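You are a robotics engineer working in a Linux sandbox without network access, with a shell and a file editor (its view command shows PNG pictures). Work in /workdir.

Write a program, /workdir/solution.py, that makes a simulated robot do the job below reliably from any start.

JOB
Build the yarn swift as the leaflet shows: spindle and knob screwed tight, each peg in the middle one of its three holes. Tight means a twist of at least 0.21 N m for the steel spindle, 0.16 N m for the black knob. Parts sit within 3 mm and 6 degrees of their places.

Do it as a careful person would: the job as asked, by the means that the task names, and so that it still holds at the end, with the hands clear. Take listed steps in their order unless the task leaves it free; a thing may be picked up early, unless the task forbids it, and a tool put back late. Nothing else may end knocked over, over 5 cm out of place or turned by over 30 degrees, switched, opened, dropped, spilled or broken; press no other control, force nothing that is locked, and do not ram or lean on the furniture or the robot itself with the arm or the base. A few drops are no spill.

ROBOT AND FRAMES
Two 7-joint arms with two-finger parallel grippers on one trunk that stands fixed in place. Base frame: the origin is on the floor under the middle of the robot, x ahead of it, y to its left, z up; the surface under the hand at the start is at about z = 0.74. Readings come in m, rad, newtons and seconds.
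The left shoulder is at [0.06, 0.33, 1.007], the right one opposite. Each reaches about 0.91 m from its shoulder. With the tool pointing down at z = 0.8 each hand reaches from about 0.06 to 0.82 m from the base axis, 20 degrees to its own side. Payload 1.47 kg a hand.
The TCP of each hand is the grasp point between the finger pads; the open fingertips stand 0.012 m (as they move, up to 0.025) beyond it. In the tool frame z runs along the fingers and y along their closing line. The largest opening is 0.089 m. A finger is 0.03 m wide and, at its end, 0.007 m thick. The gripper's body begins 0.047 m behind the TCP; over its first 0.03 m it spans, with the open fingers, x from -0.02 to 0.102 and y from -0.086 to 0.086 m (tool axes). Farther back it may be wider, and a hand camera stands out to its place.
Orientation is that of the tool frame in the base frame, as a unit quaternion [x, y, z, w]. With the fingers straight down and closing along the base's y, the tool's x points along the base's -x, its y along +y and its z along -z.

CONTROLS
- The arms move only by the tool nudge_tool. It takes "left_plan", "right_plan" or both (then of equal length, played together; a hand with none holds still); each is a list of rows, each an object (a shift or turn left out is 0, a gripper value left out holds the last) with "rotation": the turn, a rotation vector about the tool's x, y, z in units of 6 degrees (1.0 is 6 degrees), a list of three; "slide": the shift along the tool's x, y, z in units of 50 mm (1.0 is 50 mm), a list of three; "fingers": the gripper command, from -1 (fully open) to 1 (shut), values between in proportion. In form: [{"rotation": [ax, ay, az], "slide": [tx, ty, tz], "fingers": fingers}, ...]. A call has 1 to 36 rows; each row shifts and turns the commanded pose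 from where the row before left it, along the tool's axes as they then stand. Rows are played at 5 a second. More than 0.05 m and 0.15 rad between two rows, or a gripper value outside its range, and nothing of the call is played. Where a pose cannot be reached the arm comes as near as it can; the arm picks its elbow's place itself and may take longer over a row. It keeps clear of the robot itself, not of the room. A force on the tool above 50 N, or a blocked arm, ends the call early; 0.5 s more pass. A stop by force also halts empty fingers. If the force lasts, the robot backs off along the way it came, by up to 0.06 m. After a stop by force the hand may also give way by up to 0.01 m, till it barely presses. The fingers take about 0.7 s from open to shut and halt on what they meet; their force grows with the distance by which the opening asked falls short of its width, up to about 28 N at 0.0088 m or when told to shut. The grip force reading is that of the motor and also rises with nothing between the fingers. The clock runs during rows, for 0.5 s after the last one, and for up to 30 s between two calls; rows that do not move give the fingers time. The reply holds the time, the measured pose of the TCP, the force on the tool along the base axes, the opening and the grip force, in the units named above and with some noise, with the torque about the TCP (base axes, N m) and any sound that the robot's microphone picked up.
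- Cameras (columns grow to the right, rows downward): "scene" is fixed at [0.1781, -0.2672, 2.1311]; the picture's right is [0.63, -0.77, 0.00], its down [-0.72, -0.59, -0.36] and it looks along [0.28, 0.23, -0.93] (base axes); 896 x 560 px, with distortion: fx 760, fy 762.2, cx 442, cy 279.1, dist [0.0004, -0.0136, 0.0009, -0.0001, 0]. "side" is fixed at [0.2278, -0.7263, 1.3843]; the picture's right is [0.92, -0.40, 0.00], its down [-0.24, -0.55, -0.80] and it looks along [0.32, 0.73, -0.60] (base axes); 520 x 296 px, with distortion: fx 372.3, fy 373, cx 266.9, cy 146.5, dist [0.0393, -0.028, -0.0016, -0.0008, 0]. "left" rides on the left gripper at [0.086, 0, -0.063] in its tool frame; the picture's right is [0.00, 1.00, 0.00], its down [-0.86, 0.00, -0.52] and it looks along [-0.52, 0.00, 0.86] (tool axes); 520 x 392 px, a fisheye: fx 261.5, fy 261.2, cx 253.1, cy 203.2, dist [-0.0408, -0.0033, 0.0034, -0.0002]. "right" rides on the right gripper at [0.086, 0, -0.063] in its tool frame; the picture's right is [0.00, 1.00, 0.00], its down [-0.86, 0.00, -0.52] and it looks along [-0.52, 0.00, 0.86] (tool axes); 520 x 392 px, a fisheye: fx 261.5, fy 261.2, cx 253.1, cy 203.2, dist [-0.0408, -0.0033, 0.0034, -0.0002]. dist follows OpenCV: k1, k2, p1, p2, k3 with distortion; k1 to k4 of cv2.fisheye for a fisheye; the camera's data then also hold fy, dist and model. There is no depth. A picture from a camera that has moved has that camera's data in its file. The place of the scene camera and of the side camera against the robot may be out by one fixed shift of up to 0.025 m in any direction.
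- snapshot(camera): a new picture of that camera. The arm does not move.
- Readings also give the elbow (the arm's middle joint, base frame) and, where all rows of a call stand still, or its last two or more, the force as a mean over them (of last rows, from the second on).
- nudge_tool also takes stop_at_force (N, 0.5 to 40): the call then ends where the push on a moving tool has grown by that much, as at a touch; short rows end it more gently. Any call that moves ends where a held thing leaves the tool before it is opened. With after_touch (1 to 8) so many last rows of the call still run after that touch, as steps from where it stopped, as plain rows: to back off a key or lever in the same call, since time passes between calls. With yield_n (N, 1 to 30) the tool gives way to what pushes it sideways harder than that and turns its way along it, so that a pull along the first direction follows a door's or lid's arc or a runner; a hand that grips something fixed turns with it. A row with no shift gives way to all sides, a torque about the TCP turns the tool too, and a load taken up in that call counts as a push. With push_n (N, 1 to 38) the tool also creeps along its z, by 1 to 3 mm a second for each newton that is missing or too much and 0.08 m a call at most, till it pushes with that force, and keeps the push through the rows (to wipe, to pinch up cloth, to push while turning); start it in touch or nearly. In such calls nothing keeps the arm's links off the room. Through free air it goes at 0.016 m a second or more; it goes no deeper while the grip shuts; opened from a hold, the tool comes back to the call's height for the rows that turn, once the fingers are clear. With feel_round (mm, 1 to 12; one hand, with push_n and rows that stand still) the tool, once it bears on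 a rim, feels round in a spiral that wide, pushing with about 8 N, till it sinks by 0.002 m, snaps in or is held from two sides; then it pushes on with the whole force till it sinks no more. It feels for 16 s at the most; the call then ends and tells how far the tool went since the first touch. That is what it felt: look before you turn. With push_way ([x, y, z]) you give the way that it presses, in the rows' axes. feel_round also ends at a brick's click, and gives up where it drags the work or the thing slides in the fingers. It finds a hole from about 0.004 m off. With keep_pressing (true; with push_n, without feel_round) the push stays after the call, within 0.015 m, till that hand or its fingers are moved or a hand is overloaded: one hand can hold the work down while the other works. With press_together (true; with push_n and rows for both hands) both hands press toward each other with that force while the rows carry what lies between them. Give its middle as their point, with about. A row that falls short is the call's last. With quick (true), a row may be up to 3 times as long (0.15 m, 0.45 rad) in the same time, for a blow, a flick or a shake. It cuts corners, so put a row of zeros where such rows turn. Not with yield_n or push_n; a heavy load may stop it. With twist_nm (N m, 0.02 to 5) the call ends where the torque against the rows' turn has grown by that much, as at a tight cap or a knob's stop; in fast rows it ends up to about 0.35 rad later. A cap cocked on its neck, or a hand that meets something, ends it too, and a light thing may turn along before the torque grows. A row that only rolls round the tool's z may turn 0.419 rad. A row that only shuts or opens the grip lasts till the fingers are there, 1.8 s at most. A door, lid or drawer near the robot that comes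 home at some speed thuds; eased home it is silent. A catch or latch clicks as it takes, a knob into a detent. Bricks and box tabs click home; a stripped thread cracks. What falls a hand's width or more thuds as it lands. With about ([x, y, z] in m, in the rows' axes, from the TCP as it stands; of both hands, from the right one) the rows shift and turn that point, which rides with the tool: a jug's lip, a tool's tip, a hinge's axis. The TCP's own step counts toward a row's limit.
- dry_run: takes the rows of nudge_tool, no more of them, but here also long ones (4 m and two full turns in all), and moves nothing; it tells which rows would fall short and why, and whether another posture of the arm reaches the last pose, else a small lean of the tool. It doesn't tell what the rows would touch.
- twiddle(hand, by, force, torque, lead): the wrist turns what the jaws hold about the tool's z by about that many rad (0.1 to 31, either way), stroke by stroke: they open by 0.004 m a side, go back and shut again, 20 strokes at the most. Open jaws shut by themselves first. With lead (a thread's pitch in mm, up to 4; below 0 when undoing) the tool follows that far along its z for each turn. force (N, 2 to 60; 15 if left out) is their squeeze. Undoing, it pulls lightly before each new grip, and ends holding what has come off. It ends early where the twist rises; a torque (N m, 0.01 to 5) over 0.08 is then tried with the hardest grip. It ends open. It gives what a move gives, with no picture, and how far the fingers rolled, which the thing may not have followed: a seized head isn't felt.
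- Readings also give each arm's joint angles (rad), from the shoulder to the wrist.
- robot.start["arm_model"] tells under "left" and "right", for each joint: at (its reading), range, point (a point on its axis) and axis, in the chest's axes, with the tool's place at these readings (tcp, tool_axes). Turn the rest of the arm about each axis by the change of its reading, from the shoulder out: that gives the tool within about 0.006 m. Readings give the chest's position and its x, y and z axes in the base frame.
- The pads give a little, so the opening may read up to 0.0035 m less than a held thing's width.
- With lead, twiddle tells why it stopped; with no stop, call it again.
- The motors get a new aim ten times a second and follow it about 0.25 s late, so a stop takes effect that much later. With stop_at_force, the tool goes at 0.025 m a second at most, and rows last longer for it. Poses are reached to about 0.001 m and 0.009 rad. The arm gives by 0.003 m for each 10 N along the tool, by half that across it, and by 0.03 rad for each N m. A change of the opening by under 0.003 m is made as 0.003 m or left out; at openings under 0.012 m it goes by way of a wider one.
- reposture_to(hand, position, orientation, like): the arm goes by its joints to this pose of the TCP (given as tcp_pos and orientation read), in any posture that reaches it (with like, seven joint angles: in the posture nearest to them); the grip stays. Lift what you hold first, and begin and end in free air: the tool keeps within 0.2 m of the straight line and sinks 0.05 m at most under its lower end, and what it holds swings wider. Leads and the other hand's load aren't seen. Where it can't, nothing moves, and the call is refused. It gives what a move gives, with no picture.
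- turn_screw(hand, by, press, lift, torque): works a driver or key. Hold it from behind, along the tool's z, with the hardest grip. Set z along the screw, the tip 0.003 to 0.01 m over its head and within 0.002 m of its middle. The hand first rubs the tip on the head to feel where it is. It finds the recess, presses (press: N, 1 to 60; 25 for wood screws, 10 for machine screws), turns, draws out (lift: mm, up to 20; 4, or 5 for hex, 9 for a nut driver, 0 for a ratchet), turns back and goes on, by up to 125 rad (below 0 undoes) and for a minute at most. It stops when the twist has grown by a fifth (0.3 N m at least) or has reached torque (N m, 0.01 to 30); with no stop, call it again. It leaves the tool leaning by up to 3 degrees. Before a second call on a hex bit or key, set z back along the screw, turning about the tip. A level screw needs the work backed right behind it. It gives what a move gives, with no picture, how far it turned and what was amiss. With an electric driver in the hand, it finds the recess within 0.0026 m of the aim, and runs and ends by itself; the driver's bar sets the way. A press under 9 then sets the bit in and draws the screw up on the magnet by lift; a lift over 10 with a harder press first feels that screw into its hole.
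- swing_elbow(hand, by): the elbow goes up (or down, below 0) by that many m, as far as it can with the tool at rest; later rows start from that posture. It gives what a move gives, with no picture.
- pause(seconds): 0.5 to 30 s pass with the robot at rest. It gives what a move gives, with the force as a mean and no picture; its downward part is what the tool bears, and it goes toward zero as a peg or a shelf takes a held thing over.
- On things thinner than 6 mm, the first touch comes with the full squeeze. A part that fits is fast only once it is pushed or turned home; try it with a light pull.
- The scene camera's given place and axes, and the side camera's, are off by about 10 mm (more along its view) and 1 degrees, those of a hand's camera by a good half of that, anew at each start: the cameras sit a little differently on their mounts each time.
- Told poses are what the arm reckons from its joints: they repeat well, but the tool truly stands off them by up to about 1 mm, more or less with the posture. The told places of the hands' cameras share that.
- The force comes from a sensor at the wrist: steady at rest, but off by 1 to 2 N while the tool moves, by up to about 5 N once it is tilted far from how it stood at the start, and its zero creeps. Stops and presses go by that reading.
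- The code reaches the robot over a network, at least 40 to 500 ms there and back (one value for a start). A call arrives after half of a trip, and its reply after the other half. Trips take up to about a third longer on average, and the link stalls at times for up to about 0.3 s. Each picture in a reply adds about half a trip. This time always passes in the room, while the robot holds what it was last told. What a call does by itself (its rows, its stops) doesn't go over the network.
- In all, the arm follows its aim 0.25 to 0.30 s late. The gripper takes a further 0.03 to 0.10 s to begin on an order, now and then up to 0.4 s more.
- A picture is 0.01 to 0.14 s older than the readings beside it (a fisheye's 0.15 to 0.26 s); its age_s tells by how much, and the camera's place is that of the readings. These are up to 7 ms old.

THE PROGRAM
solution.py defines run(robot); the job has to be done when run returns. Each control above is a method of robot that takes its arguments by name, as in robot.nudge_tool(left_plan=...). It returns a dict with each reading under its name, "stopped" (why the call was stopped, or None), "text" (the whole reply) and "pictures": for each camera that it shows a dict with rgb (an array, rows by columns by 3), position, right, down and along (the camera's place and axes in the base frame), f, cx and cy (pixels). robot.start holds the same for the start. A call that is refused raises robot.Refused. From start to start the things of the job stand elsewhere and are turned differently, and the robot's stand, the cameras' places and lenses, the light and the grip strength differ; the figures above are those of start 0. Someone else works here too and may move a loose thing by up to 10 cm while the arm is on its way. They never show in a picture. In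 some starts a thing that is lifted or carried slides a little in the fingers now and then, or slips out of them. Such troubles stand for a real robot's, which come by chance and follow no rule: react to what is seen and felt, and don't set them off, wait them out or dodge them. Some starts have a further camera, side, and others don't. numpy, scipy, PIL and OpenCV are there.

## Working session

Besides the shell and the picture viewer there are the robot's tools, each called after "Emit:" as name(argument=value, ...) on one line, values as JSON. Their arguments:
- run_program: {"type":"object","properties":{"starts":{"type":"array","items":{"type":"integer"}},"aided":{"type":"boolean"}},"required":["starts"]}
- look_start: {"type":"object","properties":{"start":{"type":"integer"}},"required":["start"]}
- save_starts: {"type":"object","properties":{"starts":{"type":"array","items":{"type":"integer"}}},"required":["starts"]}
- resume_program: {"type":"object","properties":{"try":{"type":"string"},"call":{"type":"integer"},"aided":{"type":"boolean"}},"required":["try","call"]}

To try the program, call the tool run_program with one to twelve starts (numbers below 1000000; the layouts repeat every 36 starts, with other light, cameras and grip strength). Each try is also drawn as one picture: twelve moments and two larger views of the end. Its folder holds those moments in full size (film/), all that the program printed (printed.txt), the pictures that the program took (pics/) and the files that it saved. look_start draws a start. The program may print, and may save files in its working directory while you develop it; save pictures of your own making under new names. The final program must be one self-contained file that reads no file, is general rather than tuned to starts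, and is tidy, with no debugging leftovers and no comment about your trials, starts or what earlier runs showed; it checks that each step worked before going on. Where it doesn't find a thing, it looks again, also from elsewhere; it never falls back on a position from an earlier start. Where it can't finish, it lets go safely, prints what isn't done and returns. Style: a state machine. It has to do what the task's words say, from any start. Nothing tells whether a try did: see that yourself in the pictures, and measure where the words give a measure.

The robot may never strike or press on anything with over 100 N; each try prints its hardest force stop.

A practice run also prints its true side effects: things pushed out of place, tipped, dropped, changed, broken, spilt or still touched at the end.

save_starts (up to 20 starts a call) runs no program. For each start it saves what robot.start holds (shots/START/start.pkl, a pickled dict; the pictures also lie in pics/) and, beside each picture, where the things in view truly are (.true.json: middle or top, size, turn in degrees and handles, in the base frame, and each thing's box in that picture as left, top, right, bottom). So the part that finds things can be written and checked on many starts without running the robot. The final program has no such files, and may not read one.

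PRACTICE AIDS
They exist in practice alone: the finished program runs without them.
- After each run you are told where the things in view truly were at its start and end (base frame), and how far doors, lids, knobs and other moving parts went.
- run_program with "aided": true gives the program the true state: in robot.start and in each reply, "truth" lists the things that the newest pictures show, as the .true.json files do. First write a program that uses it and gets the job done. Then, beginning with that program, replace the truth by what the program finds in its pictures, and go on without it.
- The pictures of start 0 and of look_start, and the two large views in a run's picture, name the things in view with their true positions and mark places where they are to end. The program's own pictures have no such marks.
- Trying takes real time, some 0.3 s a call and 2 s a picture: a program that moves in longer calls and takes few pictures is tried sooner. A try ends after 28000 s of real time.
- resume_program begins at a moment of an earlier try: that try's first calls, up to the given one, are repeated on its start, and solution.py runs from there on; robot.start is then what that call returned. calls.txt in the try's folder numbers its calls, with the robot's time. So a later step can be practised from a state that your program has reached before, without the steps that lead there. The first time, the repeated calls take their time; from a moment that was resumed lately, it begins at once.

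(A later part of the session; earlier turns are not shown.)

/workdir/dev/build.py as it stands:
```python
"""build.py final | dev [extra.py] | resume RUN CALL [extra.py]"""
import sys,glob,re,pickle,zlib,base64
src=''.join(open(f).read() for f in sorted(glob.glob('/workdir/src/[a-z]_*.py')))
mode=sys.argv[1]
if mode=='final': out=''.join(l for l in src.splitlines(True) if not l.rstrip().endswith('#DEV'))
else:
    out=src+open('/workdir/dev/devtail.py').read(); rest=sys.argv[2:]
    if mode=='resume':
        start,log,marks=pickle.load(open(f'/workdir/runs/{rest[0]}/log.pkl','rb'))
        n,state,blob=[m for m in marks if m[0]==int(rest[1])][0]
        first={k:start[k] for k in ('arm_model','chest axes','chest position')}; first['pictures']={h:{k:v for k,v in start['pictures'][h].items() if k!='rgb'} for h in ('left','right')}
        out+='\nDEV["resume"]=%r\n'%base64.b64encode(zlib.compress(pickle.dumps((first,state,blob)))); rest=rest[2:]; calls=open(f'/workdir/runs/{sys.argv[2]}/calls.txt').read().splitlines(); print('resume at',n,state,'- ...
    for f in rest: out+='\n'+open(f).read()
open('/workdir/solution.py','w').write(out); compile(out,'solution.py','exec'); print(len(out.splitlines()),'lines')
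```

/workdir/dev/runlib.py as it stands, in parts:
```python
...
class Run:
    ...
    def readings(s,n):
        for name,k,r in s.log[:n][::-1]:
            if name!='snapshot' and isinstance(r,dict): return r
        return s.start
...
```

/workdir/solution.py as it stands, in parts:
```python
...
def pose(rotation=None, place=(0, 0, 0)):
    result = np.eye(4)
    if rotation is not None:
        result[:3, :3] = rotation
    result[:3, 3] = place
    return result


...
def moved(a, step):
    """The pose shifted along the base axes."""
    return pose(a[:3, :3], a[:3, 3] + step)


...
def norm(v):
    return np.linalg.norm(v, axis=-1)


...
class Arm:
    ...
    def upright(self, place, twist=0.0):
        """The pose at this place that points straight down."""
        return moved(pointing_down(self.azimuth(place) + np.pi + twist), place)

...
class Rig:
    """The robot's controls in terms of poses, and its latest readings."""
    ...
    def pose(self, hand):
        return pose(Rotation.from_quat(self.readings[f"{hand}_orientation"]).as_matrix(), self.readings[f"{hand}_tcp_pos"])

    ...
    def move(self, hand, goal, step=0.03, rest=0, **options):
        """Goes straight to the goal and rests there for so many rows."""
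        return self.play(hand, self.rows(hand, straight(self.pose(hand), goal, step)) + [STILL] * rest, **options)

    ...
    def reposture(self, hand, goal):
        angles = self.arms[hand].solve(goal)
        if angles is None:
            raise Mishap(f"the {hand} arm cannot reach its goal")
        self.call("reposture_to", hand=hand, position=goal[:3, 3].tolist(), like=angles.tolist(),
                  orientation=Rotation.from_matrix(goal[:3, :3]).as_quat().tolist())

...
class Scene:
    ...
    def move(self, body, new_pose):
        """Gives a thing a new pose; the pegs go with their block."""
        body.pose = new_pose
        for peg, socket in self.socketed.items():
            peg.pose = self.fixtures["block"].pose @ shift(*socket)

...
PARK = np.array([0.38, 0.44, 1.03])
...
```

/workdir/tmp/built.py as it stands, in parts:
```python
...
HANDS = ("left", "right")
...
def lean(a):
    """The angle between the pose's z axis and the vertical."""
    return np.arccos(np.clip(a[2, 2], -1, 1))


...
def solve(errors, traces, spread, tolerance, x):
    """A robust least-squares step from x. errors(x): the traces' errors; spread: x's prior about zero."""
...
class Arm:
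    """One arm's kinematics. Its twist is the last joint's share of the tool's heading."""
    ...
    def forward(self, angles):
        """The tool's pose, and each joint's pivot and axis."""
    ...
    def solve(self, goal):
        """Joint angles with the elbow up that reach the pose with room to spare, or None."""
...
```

```bash
cd /workdir && cat > tmp/q9.py <<'E'
import sys; sys.path.insert(0,'/workdir/dev')
from runlib import *
import collections
o=pickle.load(open('tmp/q6.pkl','rb'))
R=Run('043_start100'); arms={h:Arm(R.start,h) for h in HANDS}
def sv(h,q):
    T,p,a=arms[h].forward(np.array(q)); J=np.vstack([np.cross(a,T[:3,3]-p).T,0.3*a.T]); return np.linalg.svd(J)[1][-1]
o=[x for x in o if int(x[0][:3])>=33]
s=np.array([sv(x[2],x[9]) for x in o])
seen={}
for k in np.argsort(s):
    x=o[k]
    if s[k]>0.045: break
    key=(x[0],x[2],x[3],x[1]//25)
    if key in seen: continue
    seen[key]=1
    u=arms[x[2]].solve(x[10]); print('%.3f'%s[k],x[0],x[1],x[2][0],x[3],'err %.1f'%x[4],x[9].round(2)[1:6],'tilt %d'%np.degrees(np.pi-lean(x[10])),None if u is None else (u.round(2)[1:6].tolist(),'%.3f'%sv(x[2],u)))
print(len({x[0] for x in o}))
E
python3 tmp/q9.py
```

```text
0.002 033_start69 530 l FETCH err 100.3 [ 1.28  1.2   0.47  2.02 -1.67] tilt 0 ([0.37, -0.0, 1.78, -0.01, 0.99], '0.110')
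0.010 043_start92 228 r FETCH err 0.4 [ 1.3   0.31  0.49 -0.3   1.38] tilt 0 ([1.25, -0.0, 0.57, -0.0, 1.33], '0.016')
0.016 043_start93 190 r MOUNT err 0.8 [-0.01  0.97  2.56  0.95 -0.06] tilt 36 ([-0.02, -0.24, 2.59, 0.75, -0.07], '0.008')
0.016 033_start69 128 l TIGHTEN err 1.2 [ 0.93  1.23  2.23  1.41 -0.29] tilt 41 ([0.45, 0.5, 2.24, 1.74, 0.26], '0.052')
0.017 033_start29 78 r HAND_OVER err 0.3 [ 0.16  0.7   2.38  1.21 -0.07] tilt 38 ([0.13, 0.45, 2.36, 1.29, -0.03], '0.019')
0.018 036_start82 74 r HAND_OVER err 1.0 [-0.15 -0.85  2.44  1.9  -0.06] tilt 44 ([-0.31, -1.09, 2.66, 0.79, -0.23], '0.033')
0.018 033_start35 82 r HAND_OVER err 1.1 [ 0.14  0.66  2.34  1.5  -0.04] tilt 40 ([0.11, 0.3, 2.34, 1.51, 0.01], '0.023')
0.018 033_start29 212 r MOUNT err 0.5 [ 0.11  0.33  2.44  0.61 -0.04] tilt 36 ([0.1, 0.29, 2.44, 0.63, -0.04], '0.018')
0.019 033_start69 479 l HAND_OVER err 0.6 [ 0.19  0.71  2.18  2.12 -0.05] tilt 45 ([0.15, 0.42, 2.22, 1.99, 0.0], '0.022')
0.019 043_start95 121 l TIGHTEN err 0.9 [ 0.44  0.08  2.02 -1.37 -0.06] tilt 39 ([0.41, -0.05, 2.21, -0.04, -0.17], '0.049')
0.019 043_start94 210 r MOUNT err 0.2 [ 0.13  0.09  2.44  0.11 -0.06] tilt 36 ([0.13, 0.06, 2.44, 0.1, -0.06], '0.019')
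0.019 036_start88 113 l TIGHTEN err 1.3 [ 0.41  0.23  2.   -2.07 -0.15] tilt 39 ([0.36, 0.56, 2.35, 0.39, -0.23], '0.044')
0.020 043_start91 89 r HAND_OVER err 1.7 [-0.13 -0.7   2.44  1.87 -0.03] tilt 45 ([-0.32, -1.11, 2.66, 0.8, -0.24], '0.034')
0.020 036_start74 179 l RECOVER err 0.4 [-0.03 -0.07  2.45  1.94 -0.01] tilt 41 ([-0.19, -1.22, 2.74, 0.26, -0.25], '0.026')
0.021 033_start47 165 l TIGHTEN err 0.3 [ 0.22  0.43  2.3   0.84 -0.08] tilt 39 ([0.22, 0.5, 2.34, 0.55, -0.11], '0.026')
0.022 033_start43 70 l FETCH err 0.8 [ 1.04 -0.02  0.63  0.02  1.5 ] tilt 2 ([1.05, -0.0, 0.63, -0.0, 1.5], '0.022')
0.023 043_start93 79 r HAND_OVER err 0.7 [ 0.19  0.63  2.22  2.24 -0.01] tilt 43 ([0.15, 0.37, 2.26, 2.11, 0.03], '0.026')
0.023 036_start81 148 r TIGHTEN err 1.3 [ 0.29  0.5   2.13  2.23 -0.08] tilt 40 ([0.38, 1.01, 2.45, 0.67, -0.3], '0.050')
0.023 033_start58 198 r MOUNT err 2.3 [ 0.12  0.63  2.42 -0.09  0.  ] tilt 36 ([0.09, 0.12, 2.41, 0.37, 0.01], '0.023')
0.023 043_start89 219 r MOUNT err 0.6 [ 0.15 -0.24  2.4  -0.33 -0.04] tilt 36 ([0.15, -0.21, 2.4, -0.34, -0.04], '0.023')
0.023 043_start92 224 r FETCH err 1.8 [ 1.19  0.33  0.63 -0.31  1.35] tilt 0 ([1.16, 0.0, 0.66, 0.0, 1.32], '0.026')
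0.024 043_start90 192 r FETCH err 0.8 [1.29 0.   0.63 0.02 1.02] tilt 11 ([1.27, 0.01, 0.66, 0.01, 1.0], '0.027')
0.024 033_start58 201 r MOUNT err 0.4 [ 0.16  0.46  2.42 -0.21 -0.05] tilt 36 ([0.15, 0.21, 2.41, 0.33, -0.05], '0.022')
0.024 036_start80 253 r MOUNT err 0.6 [ 0.14  1.58  2.21 -0.18  0.94] tilt 0 ([-0.0, -0.0, 2.22, -0.0, 0.93], '0.133')
0.024 043_start96 100 l TIGHTEN err 0.3 [ 0.28 -0.32  2.26 -0.77 -0.13] tilt 39 ([0.27, -0.32, 2.32, -0.27, -0.14], '0.033')
0.024 036_start80 125 l TIGHTEN err 0.7 [ 0.19  0.19  2.39  0.12 -0.14] tilt 40 ([0.19, 0.18, 2.39, 0.15, -0.14], '0.024')
0.024 045_start106 132 l TIGHTEN err 0.7 [ 0.2   0.39  2.26 -1.41  0.02] tilt 39 ([0.18, -0.54, 2.41, -0.48, -0.13], '0.021')
0.025 043_start97 126 r TIGHTEN err 1.0 [ 0.21 -0.3   2.2   2.67 -0.06] tilt 40 ([0.15, -0.05, 2.63, 0.02, -0.34], '0.033')
0.025 036_start73 91 r HAND_OVER err 0.4 [0.19 0.62 2.22 2.33 0.  ] tilt 44 ([0.15, 0.36, 2.25, 2.2, 0.05], '0.028')
0.025 043_start98 474 r TURN_ARMS err 1.1 [-0.14  1.53  2.25 -0.16  0.9 ] tilt 15 ([-0.0, 0.0, 2.24, -0.33, 0.93], '0.133')
0.025 036_start85 89 r HAND_OVER err 0.5 [0.11 0.39 2.42 0.68 0.02] tilt 34 ([0.11, 0.23, 2.41, 0.75, 0.03], '0.026')
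0.026 036_start74 87 r HAND_OVER err 0.7 [0.14 0.92 2.23 2.6  0.03] tilt 49 ([0.07, -0.14, 2.29, 2.33, 0.11], '0.036')
0.026 043_start96 67 r HAND_OVER err 1.0 [0.17 0.43 2.23 2.26 0.02] tilt 44 ([0.17, 0.43, 2.23, 2.23, 0.02], '0.026')
0.026 036_start81 87 r HAND_OVER err 1.9 [-0.11 -0.02  2.48  1.75  0.05] tilt 44 ([-0.32, -1.07, 2.65, 0.86, -0.22], '0.031')
0.027 043_start89 101 r HAND_OVER err 0.8 [0.04 0.21 2.33 1.74 0.04] tilt 44 ([0.04, -0.15, 2.33, 1.72, 0.06], '0.028')
0.027 043_start100 130 l TIGHTEN err 0.7 [ 0.21  0.48  2.38  0.3  -0.12] tilt 39 ([0.21, 0.46, 2.37, 0.45, -0.12], '0.025')
0.027 043_start89 98 r HAND_OVER err 1.1 [0.04 0.21 2.33 1.8  0.05] tilt 45 ([0.03, -0.19, 2.33, 1.77, 0.06], '0.029')
0.028 045_start106 90 r HAND_OVER err 0.8 [-0.2  -0.34  2.61  0.72  0.04] tilt 40 ([-0.2, -0.33, 2.61, 0.7, 0.04], '0.028')
0.028 043_start90 76 r HAND_OVER err 1.2 [-0.11  0.09  2.48  1.78  0.06] tilt 45 ([-0.33, -1.1, 2.65, 0.85, -0.24], '0.033')
0.028 033_start39 79 r HAND_OVER err 0.7 [0.17 0.36 2.23 2.26 0.04] tilt 44 ([0.17, 0.45, 2.23, 2.27, 0.03], '0.026')
0.028 043_start99 107 l TIGHTEN err 0.5 [0.64 0.86 2.13 1.88 0.  ] tilt 41 ([0.55, 0.69, 2.16, 1.83, 0.11], '0.036')
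0.028 033_start47 71 r CLEAR_WAY err 0.7 [-0.04  1.14  2.77  0.1   0.4 ] tilt 0 ([-0.02, -0.0, 2.77, -0.0, 0.4], '0.079')
0.028 036_start86 163 r FETCH err 2.1 [ 1.19  0.34  0.68 -0.23  1.12] tilt 11 ([1.16, 0.03, 0.7, 0.09, 1.1], '0.030')
0.029 043_start92 122 l TIGHTEN err 1.4 [ 0.25  0.51  2.22 -1.38  0.06] tilt 39 ([0.2, -0.39, 2.37, -0.37, -0.12], '0.025')
0.031 043_start92 84 r HAND_OVER err 0.9 [-0.18  0.15  2.49  1.93  0.09] tilt 48 ([-0.38, -1.0, 2.73, 0.61, -0.29], '0.039')
0.031 043_start93 112 l TIGHTEN err 0.6 [ 0.26 -0.2   2.34 -0.2  -0.15] tilt 40 ([0.26, -0.17, 2.34, -0.15, -0.15], '0.032')
0.032 033_start67 76 r HAND_OVER err 1.8 [-0.29 -0.42  2.64  0.67 -0.01] tilt 44 ([-0.29, -0.4, 2.64, 0.68, -0.01], '0.032')
0.032 036_start74 266 l TIGHTEN err 2.1 [ 0.22  0.51  2.24 -1.44  0.09] tilt 39 ([0.21, -0.58, 2.36, -0.7, -0.1], '0.023')
0.032 043_start99 71 l HAND_OVER err 1.2 [0.1  1.1  2.49 2.28 0.21] tilt 44 ([0.04, -0.31, 2.51, 2.2, 0.28], '0.054')
0.032 043_start89 144 r TIGHTEN err 2.1 [ 0.35 -0.28  2.02  2.6  -0.12] tilt 40 ([0.29, -0.52, 2.46, -0.25, -0.28], '0.041')
0.033 036_start87 401 l TURN_ARMS err 0.7 [-0.04  1.31  2.25  0.05  0.9 ] tilt 0 ([-0.01, 0.0, 2.25, -0.0, 0.9], '0.134')
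0.033 036_start82 112 l TIGHTEN err 1.0 [ 0.32  0.23  2.15  0.7  -0.03] tilt 40 ([0.33, 0.33, 2.18, 0.38, -0.05], '0.040')
0.034 036_start74 194 l TIGHTEN err 1.4 [ 0.26  0.52  2.21 -1.58  0.1 ] tilt 39 ([0.25, -0.65, 2.38, -0.57, -0.16], '0.029')
0.034 036_start77 281 r FETCH err 0.2 [ 1.11  0.11  0.75 -0.11  1.28] tilt 0 ([1.1, -0.0, 0.77, -0.0, 1.27], '0.036')
0.035 043_start98 137 l TIGHTEN err 0.2 [ 0.28  0.3   2.27  0.21 -0.09] tilt 39 ([0.27, 0.27, 2.27, 0.29, -0.09], '0.034')
0.036 033_start43 106 l TIGHTEN err 0.9 [ 0.35  0.17  2.16 -0.56 -0.07] tilt 39 ([0.34, 0.1, 2.19, 0.1, -0.09], '0.042')
0.036 043_start93 74 r HAND_OVER err 1.1 [-0.15  0.74  2.5   1.74  0.15] tilt 44 ([-0.32, -1.11, 2.64, 0.91, -0.23], '0.032')
0.037 033_start28 344 r FETCH err 1.3 [ 1.1   0.17  0.78 -0.16  1.28] tilt 0 ([1.08, 0.0, 0.8, 0.0, 1.26], '0.038')
0.037 033_start61 148 l TIGHTEN err 1.1 [0.55 0.67 2.15 1.78 0.12] tilt 40 ([0.56, 0.71, 2.15, 1.77, 0.1], '0.034')
0.037 033_start61 150 l TIGHTEN err 0.1 [0.54 0.66 2.15 1.81 0.12] tilt 41 ([0.56, 0.7, 2.15, 1.81, 0.1], '0.035')
0.038 036_start74 119 l TIGHTEN err 0.9 [ 0.15 -0.16  2.37  2.53  0.12] tilt 40 ([0.22, 0.28, 2.72, -0.27, -0.5], '0.049')
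0.038 033_start69 92 l FETCH err 0.7 [ 0.96  0.06  0.8  -0.08  1.4 ] tilt 1 ([0.95, -0.0, 0.8, -0.03, 1.39], '0.039')
0.038 033_start69 522 l TURN_ARMS err 0.7 [ 1.13  1.08  0.84  2.21 -1.54] tilt 0 ([0.32, -0.0, 1.83, -0.0, 0.99], '0.113')
0.038 042_start29 27 r  err 1.0 [-0.2   1.67  1.82 -2.94 -1.31] tilt 0 ([-0.48, 0.0, 2.31, -0.0, 1.31], '0.144')
0.039 036_start85 123 l TIGHTEN err 0.8 [ 0.32  0.48  2.12 -1.32  0.13] tilt 39 ([0.28, -0.38, 2.25, -0.42, -0.07], '0.034')
0.039 036_start87 116 l TIGHTEN err 0.9 [-0.26  2.34  2.44 -0.07 -0.15] tilt 39 ([0.25, -0.78, 2.33, -1.04, -0.12], '0.020')
0.039 036_start77 215 r TIGHTEN err 1.4 [0.09 0.2  2.41 1.84 0.16] tilt 40 ([0.09, 0.02, 2.41, 1.84, 0.17], '0.041')
0.039 043_start90 115 l TIGHTEN err 0.8 [ 0.37  0.    2.18 -0.43 -0.12] tilt 40 ([0.37, 0.03, 2.2, 0.02, -0.13], '0.044')
0.039 043_start100 205 r FETCH err 0.5 [ 1.09  0.3   0.8  -0.28  1.27] tilt 0 ([1.07, 0.0, 0.83, 0.0, 1.25], '0.041')
0.039 036_start77 130 l TIGHTEN err 0.6 [0.34 0.23 2.17 1.86 0.14] tilt 40 ([0.74, 1.23, 2.25, 1.2, -0.39], '0.035')
0.039 033_start28 76 r HAND_OVER err 1.3 [-0.39 -1.01  2.72  0.68 -0.28] tilt 48 ([-0.39, -1.0, 2.72, 0.68, -0.28], '0.039')
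0.040 036_start77 191 l TIGHTEN err 0.5 [0.32 0.22 2.18 1.83 0.15] tilt 40 ([0.75, 1.25, 2.23, 1.26, -0.39], '0.031')
0.040 033_start48 221 r FETCH err 0.1 [ 0.13 -2.06  2.8   0.29  0.42] tilt 0 ([-0.07, -0.0, 2.81, 0.01, 0.4], '0.081')
0.040 043_start100 91 r HAND_OVER err 1.5 [-0.39 -1.01  2.72  0.62 -0.29] tilt 49 ([-0.4, -1.0, 2.72, 0.65, -0.29], '0.040')
0.041 036_start87 134 l TIGHTEN err 0.4 [-0.35  2.43  2.4  -0.64 -0.32] tilt 41 ([0.3, -0.41, 2.45, -0.18, -0.3], '0.042')
0.041 036_start77 192 l RECOVER err 0.9 [0.16 0.22 2.27 1.4  0.17] tilt 40 ([0.16, 0.29, 2.27, 1.39, 0.15], '0.040')
0.042 033_start58 126 r TIGHTEN err 0.9 [0.52 0.77 2.19 1.34 0.13] tilt 40 ([0.44, 0.5, 2.18, 1.47, 0.25], '0.052')
0.042 036_start78 93 l HAND_OVER err 0.4 [-0.03  0.92  2.75 -1.31 -0.61] tilt 45 ([-0.68, -1.12, 2.82, 1.1, -0.35], '0.037')
0.042 033_start69 472 l HAND_OVER err 0.8 [-0.2   0.82  2.47  1.53  0.18] tilt 45 ([-0.22, -0.77, 2.56, 0.98, -0.09], '0.017')
0.042 043_start94 147 l FETCH err 0.4 [ 0.12  1.12  2.55 -0.21  0.55] tilt 0 ([0.05, 0.0, 2.55, -0.0, 0.54], '0.101')
0.042 036_start76 130 r TIGHTEN err 0.6 [0.21 0.19 2.27 1.59 0.18] tilt 39 ([0.22, 0.41, 2.27, 1.56, 0.14], '0.038')
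0.043 033_start29 138 r TIGHTEN err 0.9 [ 0.2  -0.26  2.29  1.74  0.18] tilt 39 ([0.23, 0.56, 2.28, 1.71, 0.03], '0.025')
0.043 036_start85 76 l SEARCH err 0.6 [ 0.98  0.55  0.83 -0.71  1.39] tilt 14 ([0.92, -0.04, 0.86, -0.22, 1.29], '0.044')
0.044 043_start89 261 l TIGHTEN err 0.9 [0.08 0.84 2.42 2.31 0.25] tilt 49 ([0.05, -0.24, 2.44, 2.27, 0.3], '0.056')
0.044 033_start39 74 l FETCH err 0.8 [ 1.14 -0.11  0.84  0.02  0.88] tilt 16 ([1.13, -0.03, 0.85, -0.07, 0.87], '0.046')
0.045 033_start43 488 r HAND_OVER err 0.9 [-0.14  0.17  2.57  1.85  0.22] tilt 45 ([-0.21, -0.88, 2.54, 1.93, 0.06], '0.031')
0.045 036_start78 312 r PRESS err 0.7 [ 0.92 -0.08  0.87  0.06  1.35] tilt 0 ([0.91, -0.0, 0.87, -0.01, 1.35], '0.045')
0.045 036_start86 255 r TIGHTEN err 2.2 [-0.45 -1.6   2.92  0.29 -0.69] tilt 50 ([0.2, -1.21, 2.88, -0.62, -0.8], '0.036')
0.045 033_start58 122 r TIGHTEN err 0.4 [0.48 0.66 2.18 1.4  0.18] tilt 40 ([0.44, 0.5, 2.18, 1.47, 0.25], '0.052')
0.045 041_start29 60 r  err 1.0 [ 0.39 -0.21  2.12  2.71  0.06] tilt 40 ([0.4, 0.13, 2.51, 0.04, -0.47], '0.063')
0.045 033_start43 586 r SEARCH err 0.4 [ 0.24  1.43  2.15 -0.61  0.99] tilt 15 ([0.03, -0.01, 2.18, -0.33, 0.89], '0.129')
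45
```

```bash
cd /workdir && cat dev/devtail.py && cat > tmp/q10.py <<'E'
import sys; sys.path.insert(0,'/workdir/dev')
from runlib import *
R=Run('043_start100'); arm=Arm(R.start,'right')
def sv(q):
    T,p,a=arm.forward(np.array(q)); J=np.vstack([np.cross(a,T[:3,3]-p).T,0.3*a.T]); return np.linalg.svd(J)[1][-1]
for q3,q5 in ((0,0),(-.1,-.55),(.5,.5),(.5,1.5),(0,1.57),(0.5,2.2)):
    print('q3,q5',q3,q5); print('      ',' '.join('%5.2f'%q6 for q6 in np.arange(-.4,.31,.05)))
    for q2 in np.arange(-.3,.31,.1): print('%5.2f '%q2,' '.join('%5.0f'%(1000*sv([.5,q2,q3,2.55,q5,q6,0])) for q6 in np.arange(-.4,.31,.05)))
E
python3 tmp/q10.py
```

```text
# ---- development wrapper (never in the final program) ----
import pickle, time, traceback, base64, zlib
DEV = {"log": [], "marks": [], "notes": [], "resume": None, "quiet": False, "hook": None}


def _fmt(v):
    if isinstance(v, (float, np.floating)): return "%.2f" % v
    if isinstance(v, np.ndarray): return "[" + " ".join("%.1f" % a if abs(a) >= 1 or a == 0 else "%.2f" % a for a in v.ravel()) + "]"
    return str(v)


def note(*a):
    DEV["notes"].append("   %d " % len(DEV["log"]) + " ".join(map(_fmt, a)))
    if DEV.get("echo"): print(DEV["notes"][-1])


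def truth_note(rig, body):
    """how far the estimate is from the truth (aided runs)"""
    if not DEV["log"]: return
    T = [t for t in DEV["log"][-1][2].get("truth", []) if "centre" in t and body.kind in t["name"] and (body.kind != "peg" or "block" not in t["name"])]
    if T:
        t = min(T, key=lambda t: norm(body.middle - t["centre"])); d = (body.middle - t["centre"]) * 1000
        if norm(d) > 1.6: note("  ERR", body.kind, d, "tilt", t["tilt"], np.degrees(lean(body.pose)))


def yaw_note(rig, hand):
    if "truth" not in rig.readings: return ""
    T = rig.robot.snapshot(camera=hand)["truth"]
    return " ".join("%s=%.0f" % (t["name"].split()[-1][:4], t["yaw"]) for t in T if any(k in t["name"] for k in ("spindle", "knob", "walnut foot")))


def _freeze(b):
    return pickle.dumps(_plain({k: v for k, v in vars(b).items() if k != "rig"} | {"mounts": b.rig.mounts}, {}))


def _plain(o, memo):
    if isinstance(o, Shape): return ("@shape", next(k for k, s in SHAPES.items() if s is o))
    if isinstance(o, Step): return ("@step", o.name)
    if isinstance(o, Enum): return ("@state", o.name)
    if isinstance(o, Counter): return ("@counter", [(_plain(k, memo), v) for k, v in o.items()])
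    if isinstance(o, dict): return ("@dict", [(_plain(k, memo), _plain(v, memo)) for k, v in o.items()])
    if isinstance(o, (list, set, tuple)): return ("@" + type(o).__name__, [_plain(v, memo) for v in o])
    if type(o).__name__ == "View": return None
    if hasattr(o, "__dict__"):
        if id(o) in memo: return ("@ref", memo[id(o)])
        memo[id(o)] = n = len(memo)
        return ("@obj", type(o).__name__, n, _plain(vars(o), memo))
    return o


def _thaw(o, memo):
    if not isinstance(o, tuple): return o
    t = o[0]
    if t == "@shape": return SHAPES[o[1]]
    if t == "@step": return STEP[o[1]]
    if t == "@state": return State[o[1]]
    if t == "@counter": return Counter({_thaw(k, memo): v for k, v in o[1]})
    if t == "@dict": return {_thaw(k, memo): _thaw(v, memo) for k, v in o[1]}
    if t == "@ref": return memo[o[1]]
    if t == "@obj":
        c = globals()[o[1]]
        x = memo[o[2]] = Scene() if c is Scene else object.__new__(c)
        vars(x).update(_thaw(o[3], memo)); return x
    return {"@list": list, "@set": set, "@tuple": tuple}[t](_thaw(v, memo) for v in o[1])


def mark(b, state):
    DEV["marks"].append((len(DEV["log"]), state.name, _freeze(b)))
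    if state is not State.NEXT_STEP:
        DEV["notes"].append("%d t=%.0f %s %s" % (len(DEV["log"]), b.rig.readings.get("time_s", 0), state.name, b.step.name))
        if DEV.get("echo"): print(DEV["notes"][-1])
    if DEV["hook"]: DEV["hook"](b, state)


def restore(robot, blob):
    b = Builder(robot); d = _thaw(pickle.loads(blob), {})
    b.rig.mounts = d.pop("mounts"); vars(b).update(d); return b


class Logger:
    def __init__(s, robot, start): s.robot, s.start, s.Refused = robot, start, robot.Refused
    def __getattr__(s, name):
        def f(**k):
            try: r = getattr(s.robot, name)(**k)
            except s.Refused as e:
                DEV["log"].append((name, k, str(e))); note("REFUSED", name, e); raise
            DEV["log"].append((name, k, r))
            for line in r["text"].split("\n"):
                if any(w in line for w in ("heard", "out of reach", "left the tool", "blocked", "fell short", "kept clear")): note("!!", line[:200])
            return r
        return f


def run(robot):
    t0 = time.time(); start = robot.start
    if DEV["resume"]:
        first, state, blob = pickle.loads(zlib.decompress(base64.b64decode(DEV["resume"])))
        start = {**first, **{k: v for k, v in start.items() if k != "pictures"}}
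    try:
        lg = Logger(robot, start)
        if DEV["resume"]:
            lg.start = {**start, **lg.pause(seconds=0.5), "pictures": first["pictures"]}
            b = restore(lg, blob)
            DEV.get("main", lambda b, s: b.run(s))(b, State[state])
        else: Builder(lg).run()
    except Exception:
        print(traceback.format_exc()[-700:])
    finally:
        print("calls", len(DEV["log"]), "real %.0f" % (time.time() - t0))
        open("notes.txt", "w").write("\n".join(DEV["notes"]) + "\n")
        pickle.dump((start, DEV["log"], DEV["marks"]), open("log.pkl", "wb"))
q3,q5 0 0
       -0.40 -0.35 -0.30 -0.25 -0.20 -0.15 -0.10 -0.05 -0.00  0.05  0.10  0.15  0.20  0.25  0.30
-0.30     40    38    36    35    35    36    38    40    43    47    52    56    62    67    73
-0.20     34    31    28    25    24    24    26    29    33    37    42    48    54    60    67
-0.10     30    25    21    17    14    12    14    18    23    29    35    41    48    55    62
 0.00     30    25    19    13     8     1     5    11    18    24    31    38    46    53    61
 0.10     34    29    24    19    16    13    14    17    22    28    34    41    48    56    63
 0.20     41    37    33    30    28    27    27    29    32    37    42    48    55    62    69
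 0.30     50    47    44    42    41    40    41    43    46    49    54    59    65    72    79
q3,q5 -0.1 -0.55
       -0.40 -0.35 -0.30 -0.25 -0.20 -0.15 -0.10 -0.05 -0.00  0.05  0.10  0.15  0.20  0.25  0.30
-0.30     35    33    31    30    29    30    32    34    38    42    46    51    56    62    67
-0.20     31    27    24    21    20    20    22    25    29    34    39    45    50    56    63
-0.10     28    23    18    14    11    10    13    17    22    28    34    40    46    53    59
 0.00     27    22    17    11     6     0     6    12    18    25    31    38    44    51    58
 0.10     30    25    20    16    12    10    12    16    21    27    33    39    46    53    59
 0.20     35    31    27    24    22    21    22    24    28    33    38    44    50    56    63
 0.30     41    38    35    33    31    31    32    34    37    41    45    51    56    62    68
q3,q5 0.5 0.5
       -0.40 -0.35 -0.30 -0.25 -0.20 -0.15 -0.10 -0.05 -0.00  0.05  0.10  0.15  0.20  0.25  0.30
-0.30     37    35    34    33    33    34    36    39    42    46    50    54    59    64    69
-0.20     31    28    25    23    23    23    25    28    32    36    41    46    52    57    63
-0.10     27    22    18    14    12    12    15    19    24    29    35    41    47    53    59
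 0.00     26    21    15    10     4     1     7    13    19    26    32    38    45    51    57
 0.10     30    25    20    16    13    12    14    18    22    28    34    40    46    53    59
 0.20     36    32    29    26    24    24    25    28    31    35    40    46    52    58    64
 0.30     44    41    39    37    36    36    37    39    42    45    50    54    59    65    70
q3,q5 0.5 1.5
       -0.40 -0.35 -0.30 -0.25 -0.20 -0.15 -0.10 -0.05 -0.00  0.05  0.10  0.15  0.20  0.25  0.30
-0.30     24    18    13     8     3     5    10    15    21    26    32    37    43    49    54
-0.20     24    18    13     7     2     4     9    15    20    26    32    37    43    48    54
-0.10     24    18    13     7     2     4     9    15    20    26    31    37    43    48    54
 0.00     24    18    13     7     2     4     9    15    20    26    31    37    43    48    54
 0.10     24    18    13     7     2     4     9    15    20    26    31    37    43    48    54
 0.20     24    18    13     7     2     4     9    15    20    26    31    37    43    48    54
 0.30     24    18    13     8     3     4    10    15    20    26    32    37    43    48    54
q3,q5 0 1.57
       -0.40 -0.35 -0.30 -0.25 -0.20 -0.15 -0.10 -0.05 -0.00  0.05  0.10  0.15  0.20  0.25  0.30
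-0.30     24    18    13     8     2     3     9    14    20    25    31    36    42    48    53
-0.20     24    18    13     8     2     3     9    14    20    25    31    36    42    48    53
-0.10     24    18    13     8     2     3     9    14    20    25    31    36    42    47    53
 0.00     24    18    13     8     2     3     9    14    20    25    31    36    42    47    53
 0.10     24    18    13     8     2     3     9    14    20    25    31    36    42    47    53
 0.20     24    18    13     8     2     3     9    14    20    25    31    36    42    47    53
 0.30     24    18    13     8     2     3     9    14    20    25    31    36    42    47    53
q3,q5 0.5 2.2
       -0.40 -0.35 -0.30 -0.25 -0.20 -0.15 -0.10 -0.05 -0.00  0.05  0.10  0.15  0.20  0.25  0.30
-0.30     35    31    27    23    21    21    21    23    27    31    35    39    44    49    54
-0.20     32    27    22    18    15    14    15    18    22    27    32    37    42    47    52
-0.10     30    24    19    13     9     7     9    14    19    24    30    35    41    46    52
 0.00     30    24    18    12     6     0     6    12    18    23    29    35    40    46    51
 0.10     32    26    20    15    10     7     9    13    18    24    30    35    41    46    52
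 0.20     35    30    24    20    16    14    15    17    22    26    31    37    42    47    53
 0.30     39    34    30    26    23    21    21    23    26    30    34    39    44    49    54
```

```bash
cd /workdir && python3 dev/build.py final >/dev/null && python3 - <<'E'
src=open('/workdir/solution.py').read()
src=src[:src.rindex('def run(robot):')]+'''
def run(robot):
    rig=Rig(robot); h="right"; arm=rig.arms[h]
    def sv(q):
        T,p,a=arm.forward(np.array(q)); J=np.vstack([np.cross(a,T[:3,3]-p).T,0.3*a.T]); return np.linalg.svd(J)[1][-1]
    rig.reposture("left", rig.arms["left"].upright(PARK))
    for q5 in (0.0, 1.5):
      for q2 in (0.2, 0.1, 0.0):
        rig.reposture(h, arm.upright(np.array([0.45,-0.15,1.0])))
        line=[]
        for q6 in (0.3,0.1,0.05,0.0,-0.05,-0.1,-0.15,-0.2,-0.3):
            q=[0.5,q2,0,2.42,q5,q6,-q5]; T=arm.forward(np.array(q))[0]
            es=[]
            try:
                rig.move(h,T,0.02,rest=2)
                for k in range(3):
                    G=moved(T,[0,0,-0.002*k]); rig.move(h,G,0.02,rest=2); es.append(norm((rig.pose(h)-G)[:3,3])*1000)
            except Mishap as m: print("MISHAP",str(m)[:90])
            a=np.array(rig.readings[h+"_joint angles"])
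            print("q5 %.1f q2 %.2f q6 %.2f z %.2f plan %2.0f act %2.0f"%(q5,q2,q6,T[2,3],sv(q)*1000,sv(a)*1000),a[[1,2,4,5]].round(2),np.round(es,1))
'''
open('/workdir/solution.py','w').write(src)
E
```

```text
(no output)
```

Emit:
resume_program(try="049_start129", call=2)

```text
start 129: the program crashed; ended at 8 s after 0 calls; force stops 0; side effects: none; picture: runs/053_start129/film.png
truly, at the start (base frame, m): beech foot middle [0.612, -0.075, 0.753], turned -51.0 degrees; walnut foot middle [0.66, -0.236, 0.753], turned 165.0 degrees; beech arm middle [0.415, 0.182, 0.749], turned 61.0 degrees; walnut arm middle [0.413, -0.172, 0.749], turned -109.0 degrees; wooden spacer middle [0.639, -0.317, 0.753], turned -176.0 degrees; brass bearing ring middle [0.533, -0.376, 0.744], turned 112.0 degrees; brass bearing ring middle [0.841, -0.354, 0.744], turned -41.0 degrees; wooden peg middle [0.597, 0.191, 0.798], turned 59.0 degrees; wooden peg middle [0.571, 0.148, 0.798], turned 59.0 degrees; wooden peg middle [0.64, 0.165, 0.798], turned 59.0 degrees; wooden peg middle [0.614, 0.123, 0.798], turned 59.0 degrees; steel spindle middle [0.761, 0.253, 0.751], turned 151.0 degrees; black knob middle [0.575, -0.316, 0.75], turned 15.0 degrees; starched round mat middle [0.625, 0.52, 0.788], turned -79.0 degrees; drying stand middle [0.625, 0.52, 0.763], turned 90.0 degrees
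truly, at the end (base frame, m): beech foot middle [0.612, -0.075, 0.753], turned -51.0 degrees; walnut foot middle [0.66, -0.236, 0.753], turned 165.0 degrees; beech arm middle [0.415, 0.182, 0.749], turned 61.0 degrees; walnut arm middle [0.413, -0.172, 0.749], turned -109.0 degrees; wooden spacer middle [0.639, -0.317, 0.753], turned -176.0 degrees; brass bearing ring middle [0.533, -0.376, 0.744], turned 112.0 degrees; brass bearing ring middle [0.841, -0.354, 0.744], turned -41.0 degrees; wooden peg middle [0.597, 0.191, 0.798], turned 59.0 degrees; wooden peg middle [0.571, 0.148, 0.798], turned 59.0 degrees; wooden peg middle [0.64, 0.165, 0.798], turned 59.0 degrees; wooden peg middle [0.614, 0.123, 0.798], turned 59.0 degrees; steel spindle middle [0.761, 0.253, 0.751], turned 151.0 degrees; black knob middle [0.575, -0.316, 0.75], turned 15.0 degrees; starched round mat middle [0.625, 0.52, 0.788], turned -79.0 degrees
Traceback (most recent call last):
  File "solution.py", line 2586, in run
    rig=Rig(robot); h="right"; arm=rig.arms[h]
  File "solution.py", line 986, in __init__
    self.mounts = {hand: told_mount(robot.start["pictures"][hand], self.pose(hand)) for hand in HANDS}
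                                    ~~~~~~~~~~~~~~~~~~~~~~~^^^^^^
KeyError: 'left'
```

```bash
cd /workdir && sed -i 's/        self.mounts = {hand: told_mount(robot.start\["pictures"\].*/        pass/' solution.py && grep -c "told_mount" solution.py
```

```text
1
```

Emit:
resume_program(try="049_start129", call=2)

```text
start 129: the program ran to its end; ended at 341 s after 223 calls; force stops 0; side effects: none; picture: runs/054_start129/film.png
truly, at the start (base frame, m): beech foot middle [0.612, -0.075, 0.753], turned -51.0 degrees; walnut foot middle [0.66, -0.236, 0.753], turned 165.0 degrees; beech arm middle [0.415, 0.182, 0.749], turned 61.0 degrees; walnut arm middle [0.413, -0.172, 0.749], turned -109.0 degrees; wooden spacer middle [0.639, -0.317, 0.753], turned -176.0 degrees; brass bearing ring middle [0.533, -0.376, 0.744], turned 112.0 degrees; brass bearing ring middle [0.841, -0.354, 0.744], turned -41.0 degrees; wooden peg middle [0.597, 0.191, 0.798], turned 59.0 degrees; wooden peg middle [0.571, 0.148, 0.798], turned 59.0 degrees; wooden peg middle [0.64, 0.165, 0.798], turned 59.0 degrees; wooden peg middle [0.614, 0.123, 0.798], turned 59.0 degrees; steel spindle middle [0.761, 0.253, 0.751], turned 151.0 degrees; black knob middle [0.575, -0.316, 0.75], turned 15.0 degrees; starched round mat middle [0.625, 0.52, 0.788], turned -79.0 degrees; drying stand middle [0.625, 0.52, 0.763], turned 90.0 degrees
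truly, at the end (base frame, m): beech foot middle [0.612, -0.075, 0.753], turned -51.0 degrees; walnut foot middle [0.66, -0.236, 0.753], turned 165.0 degrees; beech arm middle [0.415, 0.182, 0.749], turned 61.0 degrees; walnut arm middle [0.413, -0.172, 0.749], turned -109.0 degrees; wooden spacer middle [0.639, -0.317, 0.753], turned -176.0 degrees; brass bearing ring middle [0.533, -0.376, 0.744], turned 112.0 degrees; brass bearing ring middle [0.841, -0.354, 0.744], turned -41.0 degrees; wooden peg middle [0.597, 0.191, 0.798], turned 59.0 degrees; wooden peg middle [0.571, 0.148, 0.798], turned 59.0 degrees; wooden peg middle [0.64, 0.165, 0.798], turned 59.0 degrees; wooden peg middle [0.614, 0.123, 0.798], turned 59.0 degrees; steel spindle middle [0.761, 0.253, 0.751], turned 151.0 degrees; black knob middle [0.575, -0.316, 0.75], turned 15.0 degrees; starched round mat middle [0.625, 0.52, 0.788], turned -79.0 degrees; leaflet middle [0.889, -0.07, 0.873], turned -90.0 degrees; peg block middle [0.627, 0.144, 0.753], turned -121.0 degrees
05 -0.07 -0.15] [0.3 0.8 0.3]
q5 0.0 q2 0.00 q6 -0.20 z 1.01 plan  6 act  8 [ 0.01  0.06 -0.   -0.22] [0.3 1.  0.6]
q5 0.0 q2 0.00 q6 -0.30 z 1.03 plan 18 act 20 [ 0.01  0.07  0.06 -0.32] [0.5 0.9 0.4]
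q5 1.5 q2 0.20 q6 0.30 z 0.80 plan 55 act 53 [0.22 0.09 1.54 0.28] [0.8 0.9 1.1]
q5 1.5 q2 0.20 q6 0.10 z 0.81 plan 32 act 31 [0.22 0.08 1.51 0.09] [0.3 1.  0.1]
q5 1.5 q2 0.20 q6 0.05 z 0.81 plan 27 act 26 [0.22 0.08 1.55 0.04] [0.8 0.4 0.7]
q5 1.5 q2 0.20 q6 0.00 z 0.81 plan 21 act 20 [ 0.22  0.08  1.55 -0.01] [1.1 1.  0.8]
q5 1.5 q2 0.20 q6 -0.05 z 0.82 plan 16 act 14 [ 0.22  0.02  1.64 -0.06] [0.6 0.7 0.3]
q5 1.5 q2 0.20 q6 -0.10 z 0.82 plan 10 act  9 [ 0.22  0.02  1.66 -0.11] [0.7 0.7 0.4]
q5 1.5 q2 0.20 q6 -0.15 z 0.83 plan  5 act  4 [ 0.22  0.02  1.61 -0.15] [0.3 0.4 1.3]
q5 1.5 q2 0.20 q6 -0.20 z 0.83 plan  2 act  7 [ 0.2   0.11  1.3  -0.22] [0.7 0.7 0.6]
q5 1.5 q2 0.20 q6 -0.30 z 0.85 plan 12 act 13 [ 0.21  0.06  1.48 -0.31] [0.7 0.4 0.4]
q5 1.5 q2 0.10 q6 0.30 z 0.85 plan 54 act 55 [ 0.12 -0.12  1.55  0.31] [0.6 1.  0.4]
q5 1.5 q2 0.10 q6 0.10 z 0.86 plan 32 act 33 [ 0.11 -0.12  1.53  0.11] [0.7 1.  0.7]
q5 1.5 q2 0.10 q6 0.05 z 0.86 plan 27 act 29 [ 0.11 -0.12  1.53  0.07] [0.6 1.2 0.4]
q5 1.5 q2 0.10 q6 0.00 z 0.86 plan 21 act 23 [ 0.12 -0.12  1.57  0.01] [0.5 0.4 0.7]
q5 1.5 q2 0.10 q6 -0.05 z 0.87 plan 15 act 17 [ 0.12 -0.12  1.58 -0.04] [0.9 0.3 0.3]
q5 1.5 q2 0.10 q6 -0.10 z 0.87 plan 10 act 12 [ 0.12 -0.12  1.64 -0.09] [0.5 0.9 0.7]
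q5 1.5 q2 0.10 q6 -0.15 z 0.88 plan  4 act  6 [ 0.12 -0.12  1.63 -0.14] [0.9 0.9 0.4]
q5 1.5 q2 0.10 q6 -0.20 z 0.88 plan  1 act  5 [ 0.13 -0.38  1.77 -0.15] [0.5 0.8 0.6]
q5 1.5 q2 0.10 q6 -0.30 z 0.89 plan 12 act 19 [ 0.22 -0.93  2.11 -0.15] [0.3 0.5 0.6]
q5 1.5 q2 0.00 q6 0.30 z 0.90 plan 54 act 54 [ 0.01 -0.2   1.53  0.3 ] [0.6 0.5 0.3]
q5 1.5 q2 0.00 q6 0.10 z 0.91 plan 32 act 33 [ 0.01 -0.2   1.56  0.11] [1.1 0.7 0.4]
q5 1.5 q2 0.00 q6 0.05 z 0.91 plan 27 act 27 [ 0.01 -0.19  1.56  0.05] [0.5 0.6 0.3]
q5 1.5 q2 0.00 q6 0.00 z 0.91 plan 21 act 21 [ 0.01 -0.19  1.56  0.  ] [0.6 0.9 0.5]
q5 1.5 q2 0.00 q6 -0.05 z 0.92 plan 15 act 17 [ 0.01 -0.19  1.64 -0.04] [0.8 1.  0.7]
q5 1.5 q2 0.00 q6 -0.10 z 0.92 plan 10 act 11 [ 0.02 -0.19  1.67 -0.09] [0.3 0.5 0.3]
q5 1.5 q2 0.00 q6 -0.15 z 0.92 plan  4 act  5 [ 0.02 -0.18  1.63 -0.15] [0.6 1.1 0.5]
q5 1.5 q2 0.00 q6 -0.20 z 0.93 plan  1 act  5 [-0.01 -0.19  1.1  -0.22] [0.2 0.7 0.3]
q5 1.5 q2 0.00 q6 -0.30 z 0.94 plan 12 act 13 [ 0.   -0.17  1.33 -0.31] [0.6 0.9 0.2]
```

```bash
cd /workdir && head -28 runs/054_start129/printed.txt; cat runs/052_start129/printed.txt | tail -22 | grep right; ls runs/052_start129/film runs/050_start129/film
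```

```text
q5 0.0 q2 0.20 q6 0.30 z 0.80 plan 68 act 68 [ 0.22  0.06 -0.03  0.3 ] [0.5 0.6 1. ]
q5 0.0 q2 0.20 q6 0.10 z 0.83 plan 42 act 42 [ 0.21  0.05 -0.06  0.09] [0.2 0.1 0.4]
q5 0.0 q2 0.20 q6 0.05 z 0.84 plan 37 act 37 [ 0.21  0.04 -0.06  0.04] [0.9 0.7 0.3]
q5 0.0 q2 0.20 q6 0.00 z 0.85 plan 32 act 32 [ 0.21  0.03 -0.07 -0.01] [0.5 0.8 0.6]
q5 0.0 q2 0.20 q6 -0.05 z 0.86 plan 28 act 29 [ 0.21  0.   -0.08 -0.06] [0.5 0.5 0.6]
q5 0.0 q2 0.20 q6 -0.10 z 0.87 plan 26 act 27 [ 0.21 -0.02 -0.08 -0.12] [0.6 0.6 0.9]
q5 0.0 q2 0.20 q6 -0.15 z 0.88 plan 25 act 26 [ 0.21 -0.01 -0.08 -0.15] [0.6 0.9 0.8]
q5 0.0 q2 0.20 q6 -0.20 z 0.89 plan 26 act 28 [ 0.21 -0.03 -0.08 -0.21] [0.5 0.5 0.7]
q5 0.0 q2 0.20 q6 -0.30 z 0.91 plan 31 act 33 [ 0.21 -0.04 -0.06 -0.31] [0.3 0.4 0.6]
q5 0.0 q2 0.10 q6 0.30 z 0.85 plan 62 act 60 [ 0.11  0.11 -0.02  0.28] [0.6 0.7 1.1]
q5 0.0 q2 0.10 q6 0.10 z 0.88 plan 34 act 33 [ 0.11  0.11 -0.03  0.08] [0.8 0.4 0.9]
q5 0.0 q2 0.10 q6 0.05 z 0.89 plan 28 act 27 [ 0.11  0.07 -0.08  0.04] [0.6 0.6 0.7]
q5 0.0 q2 0.10 q6 0.00 z 0.90 plan 22 act 22 [ 0.11  0.09 -0.06 -0.01] [0.2 0.2 0.7]
q5 0.0 q2 0.10 q6 -0.05 z 0.91 plan 17 act 18 [ 0.11  0.02 -0.13 -0.05] [0.7 0.7 0.2]
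q5 0.0 q2 0.10 q6 -0.10 z 0.92 plan 14 act 15 [ 0.11 -0.1  -0.17 -0.1 ] [0.7 1.2 0.7]
q5 0.0 q2 0.10 q6 -0.15 z 0.94 plan 13 act 13 [ 0.11 -0.06 -0.14 -0.15] [0.5 0.2 0.7]
q5 0.0 q2 0.10 q6 -0.20 z 0.95 plan 14 act 17 [ 0.11 -0.1  -0.11 -0.22] [0.6 0.8 0.8]
q5 0.0 q2 0.10 q6 -0.30 z 0.97 plan 23 act 26 [ 0.12 -0.11 -0.11 -0.32] [0.5 0.7 0.4]
q5 0.0 q2 0.00 q6 0.30 z 0.90 plan 60 act 58 [0.01 0.05 0.01 0.29] [0.9 0.6 0.9]
q5 0.0 q2 0.00 q6 0.10 z 0.94 plan 32 act 29 [0.01 0.05 0.   0.08] [0.7 0.3 0.5]
q5 0.0 q2 0.00 q6 0.05 z 0.95 plan 25 act 24 [0.01 0.05 0.02 0.04] [0.9 0.3 0.2]
q5 0.0 q2 0.00 q6 0.00 z 0.96 plan 19 act 18 [ 0.01  0.04 -0.05 -0.01] [0.6 0.6 0.6]
q5 0.0 q2 0.00 q6 -0.05 z 0.97 plan 12 act 11 [ 0.01  0.06  0.05 -0.06] [0.7 0.8 1.1]
q5 0.0 q2 0.00 q6 -0.10 z 0.98 plan  6 act  3 [ 0.01  0.05 -0.06 -0.13] [0.3 0.2 0.3]
q5 0.0 q2 0.00 q6 -0.15 z 0.99 plan  0 act  1 [ 0.01  0.05 -0.07 -0.15] [0.3 0.8 0.3]
q5 0.0 q2 0.00 q6 -0.20 z 1.01 plan  6 act  8 [ 0.01  0.06 -0.   -0.22] [0.3 1.  0.6]
q5 0.0 q2 0.00 q6 -0.30 z 1.03 plan 18 act 20 [ 0.01  0.07  0.06 -0.32] [0.5 0.9 0.4]
q5 1.5 q2 0.20 q6 0.30 z 0.80 plan 55 act 53 [0.22 0.09 1.54 0.28] [0.8 0.9 1.1]
right_tcp_pos: [0.4894, -0.0869, 0.8989]
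right_orientation: [0.921, 0.23, 0.306, -0.076]
right_contact_force: [4.1, -3.2, 4.9]
right_mean force: [-0.16, -0.03, 0.37]
right_moment: [0.11, 0.53, 0.25]
right_gripper_width: 0.0253
right_grip_force: 27.7
right_joint angles: [0.508, -0.037, -0.094, 2.604, -0.553, -0.079, 0.49]
right_elbow: [0.099, -0.3139, 1.3022]
right joints allow a turn about the tool's z of: [4.189, -3.665]
runs/050_start129/film:
00_0s.png
01_29s.png
02_48s.png
03_94s.png
04_111s.png
05_145s.png
06_176s.png
07_234s.png
08_279s.png
09_350s.png
10_415s.png
11_505s.png

runs/052_start129/film:
00_493s.png
01_493s.png
02_493s.png
03_493s.png
04_493s.png
05_493s.png
06_504s.png
07_504s.png
08_504s.png
09_504s.png
10_504s.png
11_504s.png
```

```bash
cd /workdir && cat > solution.py <<'E'
def run(robot):
    def show(r):
        print(r["time_s"], *[r["right_"+k] for k in ("tcp_pos","orientation","contact_force","moment","joint angles")], r["stopped"])
    show(robot.start)
    for _ in range(6):
        show(robot.nudge_tool(right_plan=[{"slide":[0,0,0]}]))
E
sed -n '1,60p' src/e_scene.py
```

```text
# ---------------------------------------------------------------------------------------------
# The job and the table
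# ---------------------------------------------------------------------------------------------

@dataclass(frozen=True)
class Step:
    """One part of the leaflet.

    home: the height of its underside when it is fitted; entry: that height where it first meets what
    takes it; drive: how much of the way is screwed or pressed; on: the part that takes it; along: the
    bar from which its angle is taken; torque: the twist at which it is tight.
    """
    name: str
    kind: str
    home: float
    entry: float
    on: str = None
    along: str = "beech foot"
    angle: float = 0.0
    radius: float = 0.0
    drive: float = 0.0
    torque: float = 0.0


STEPS = [
    Step("beech foot", "beech foot", 0.0, 0.0),
    Step("walnut foot", "walnut foot", 0.0, 26 * MM, "beech foot", angle=90 * DEG),
    Step("spindle", "spindle", 5 * MM, 26 * MM, "walnut foot", drive=7 * MM, torque=0.21),
    Step("spacer", "spacer", 42 * MM, 113 * MM, "spindle"),
    Step("lower ring", "ring", 68 * MM, 113 * MM, "spindle"),
    Step("beech arm", "beech arm", 76 * MM, 113 * MM, "spindle", angle=45 * DEG),
    Step("walnut arm", "walnut arm", 76 * MM, 104 * MM, "spindle", "beech arm", 90 * DEG),
    Step("upper ring", "ring", 94 * MM, 113 * MM, "spindle"),
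    Step("knob", "knob", 103 * MM, 113 * MM, "spindle", drive=8 * MM, torque=0.16),
    *(Step(f"peg {k + 1}", "peg", 79 * MM, 94 * MM, BARS[k % 2], BARS[k % 2], k // 2 * np.pi, PEG_RADIUS, 15 * MM)
      for k in range(4)),
]
STEP = {step.name: step for step in STEPS}
FEET_ROOM, ARMS_ROOM = 0.125, 0.19
SEARCH_ORDER = (*BARS, "block", "peg", "leaflet", "spacer", "ring", "knob", "spindle")


class Swift:
    """The swift as far as it is built: its centre, each bar's yaw, and how far each part is from home."""

    def __init__(self, centre, yaw):
        self.centre, self.yaws, self.fitted, self.tight = centre, {"beech foot": yaw}, {}, set()
        self.lost = False

    def pending(self):
        return [step for step in STEPS if step not in self.fitted]

    def screws(self):
        return [step for step in STEPS if step.torque and step in self.fitted]

    def seat(self, step):
        yaw = self.yaws.get(step.kind, self.yaws.get(step.along, 0.0) + step.angle)
        return shift(*self.centre) @ turn(z=yaw) @ shift(step.radius, 0, step.home)
```

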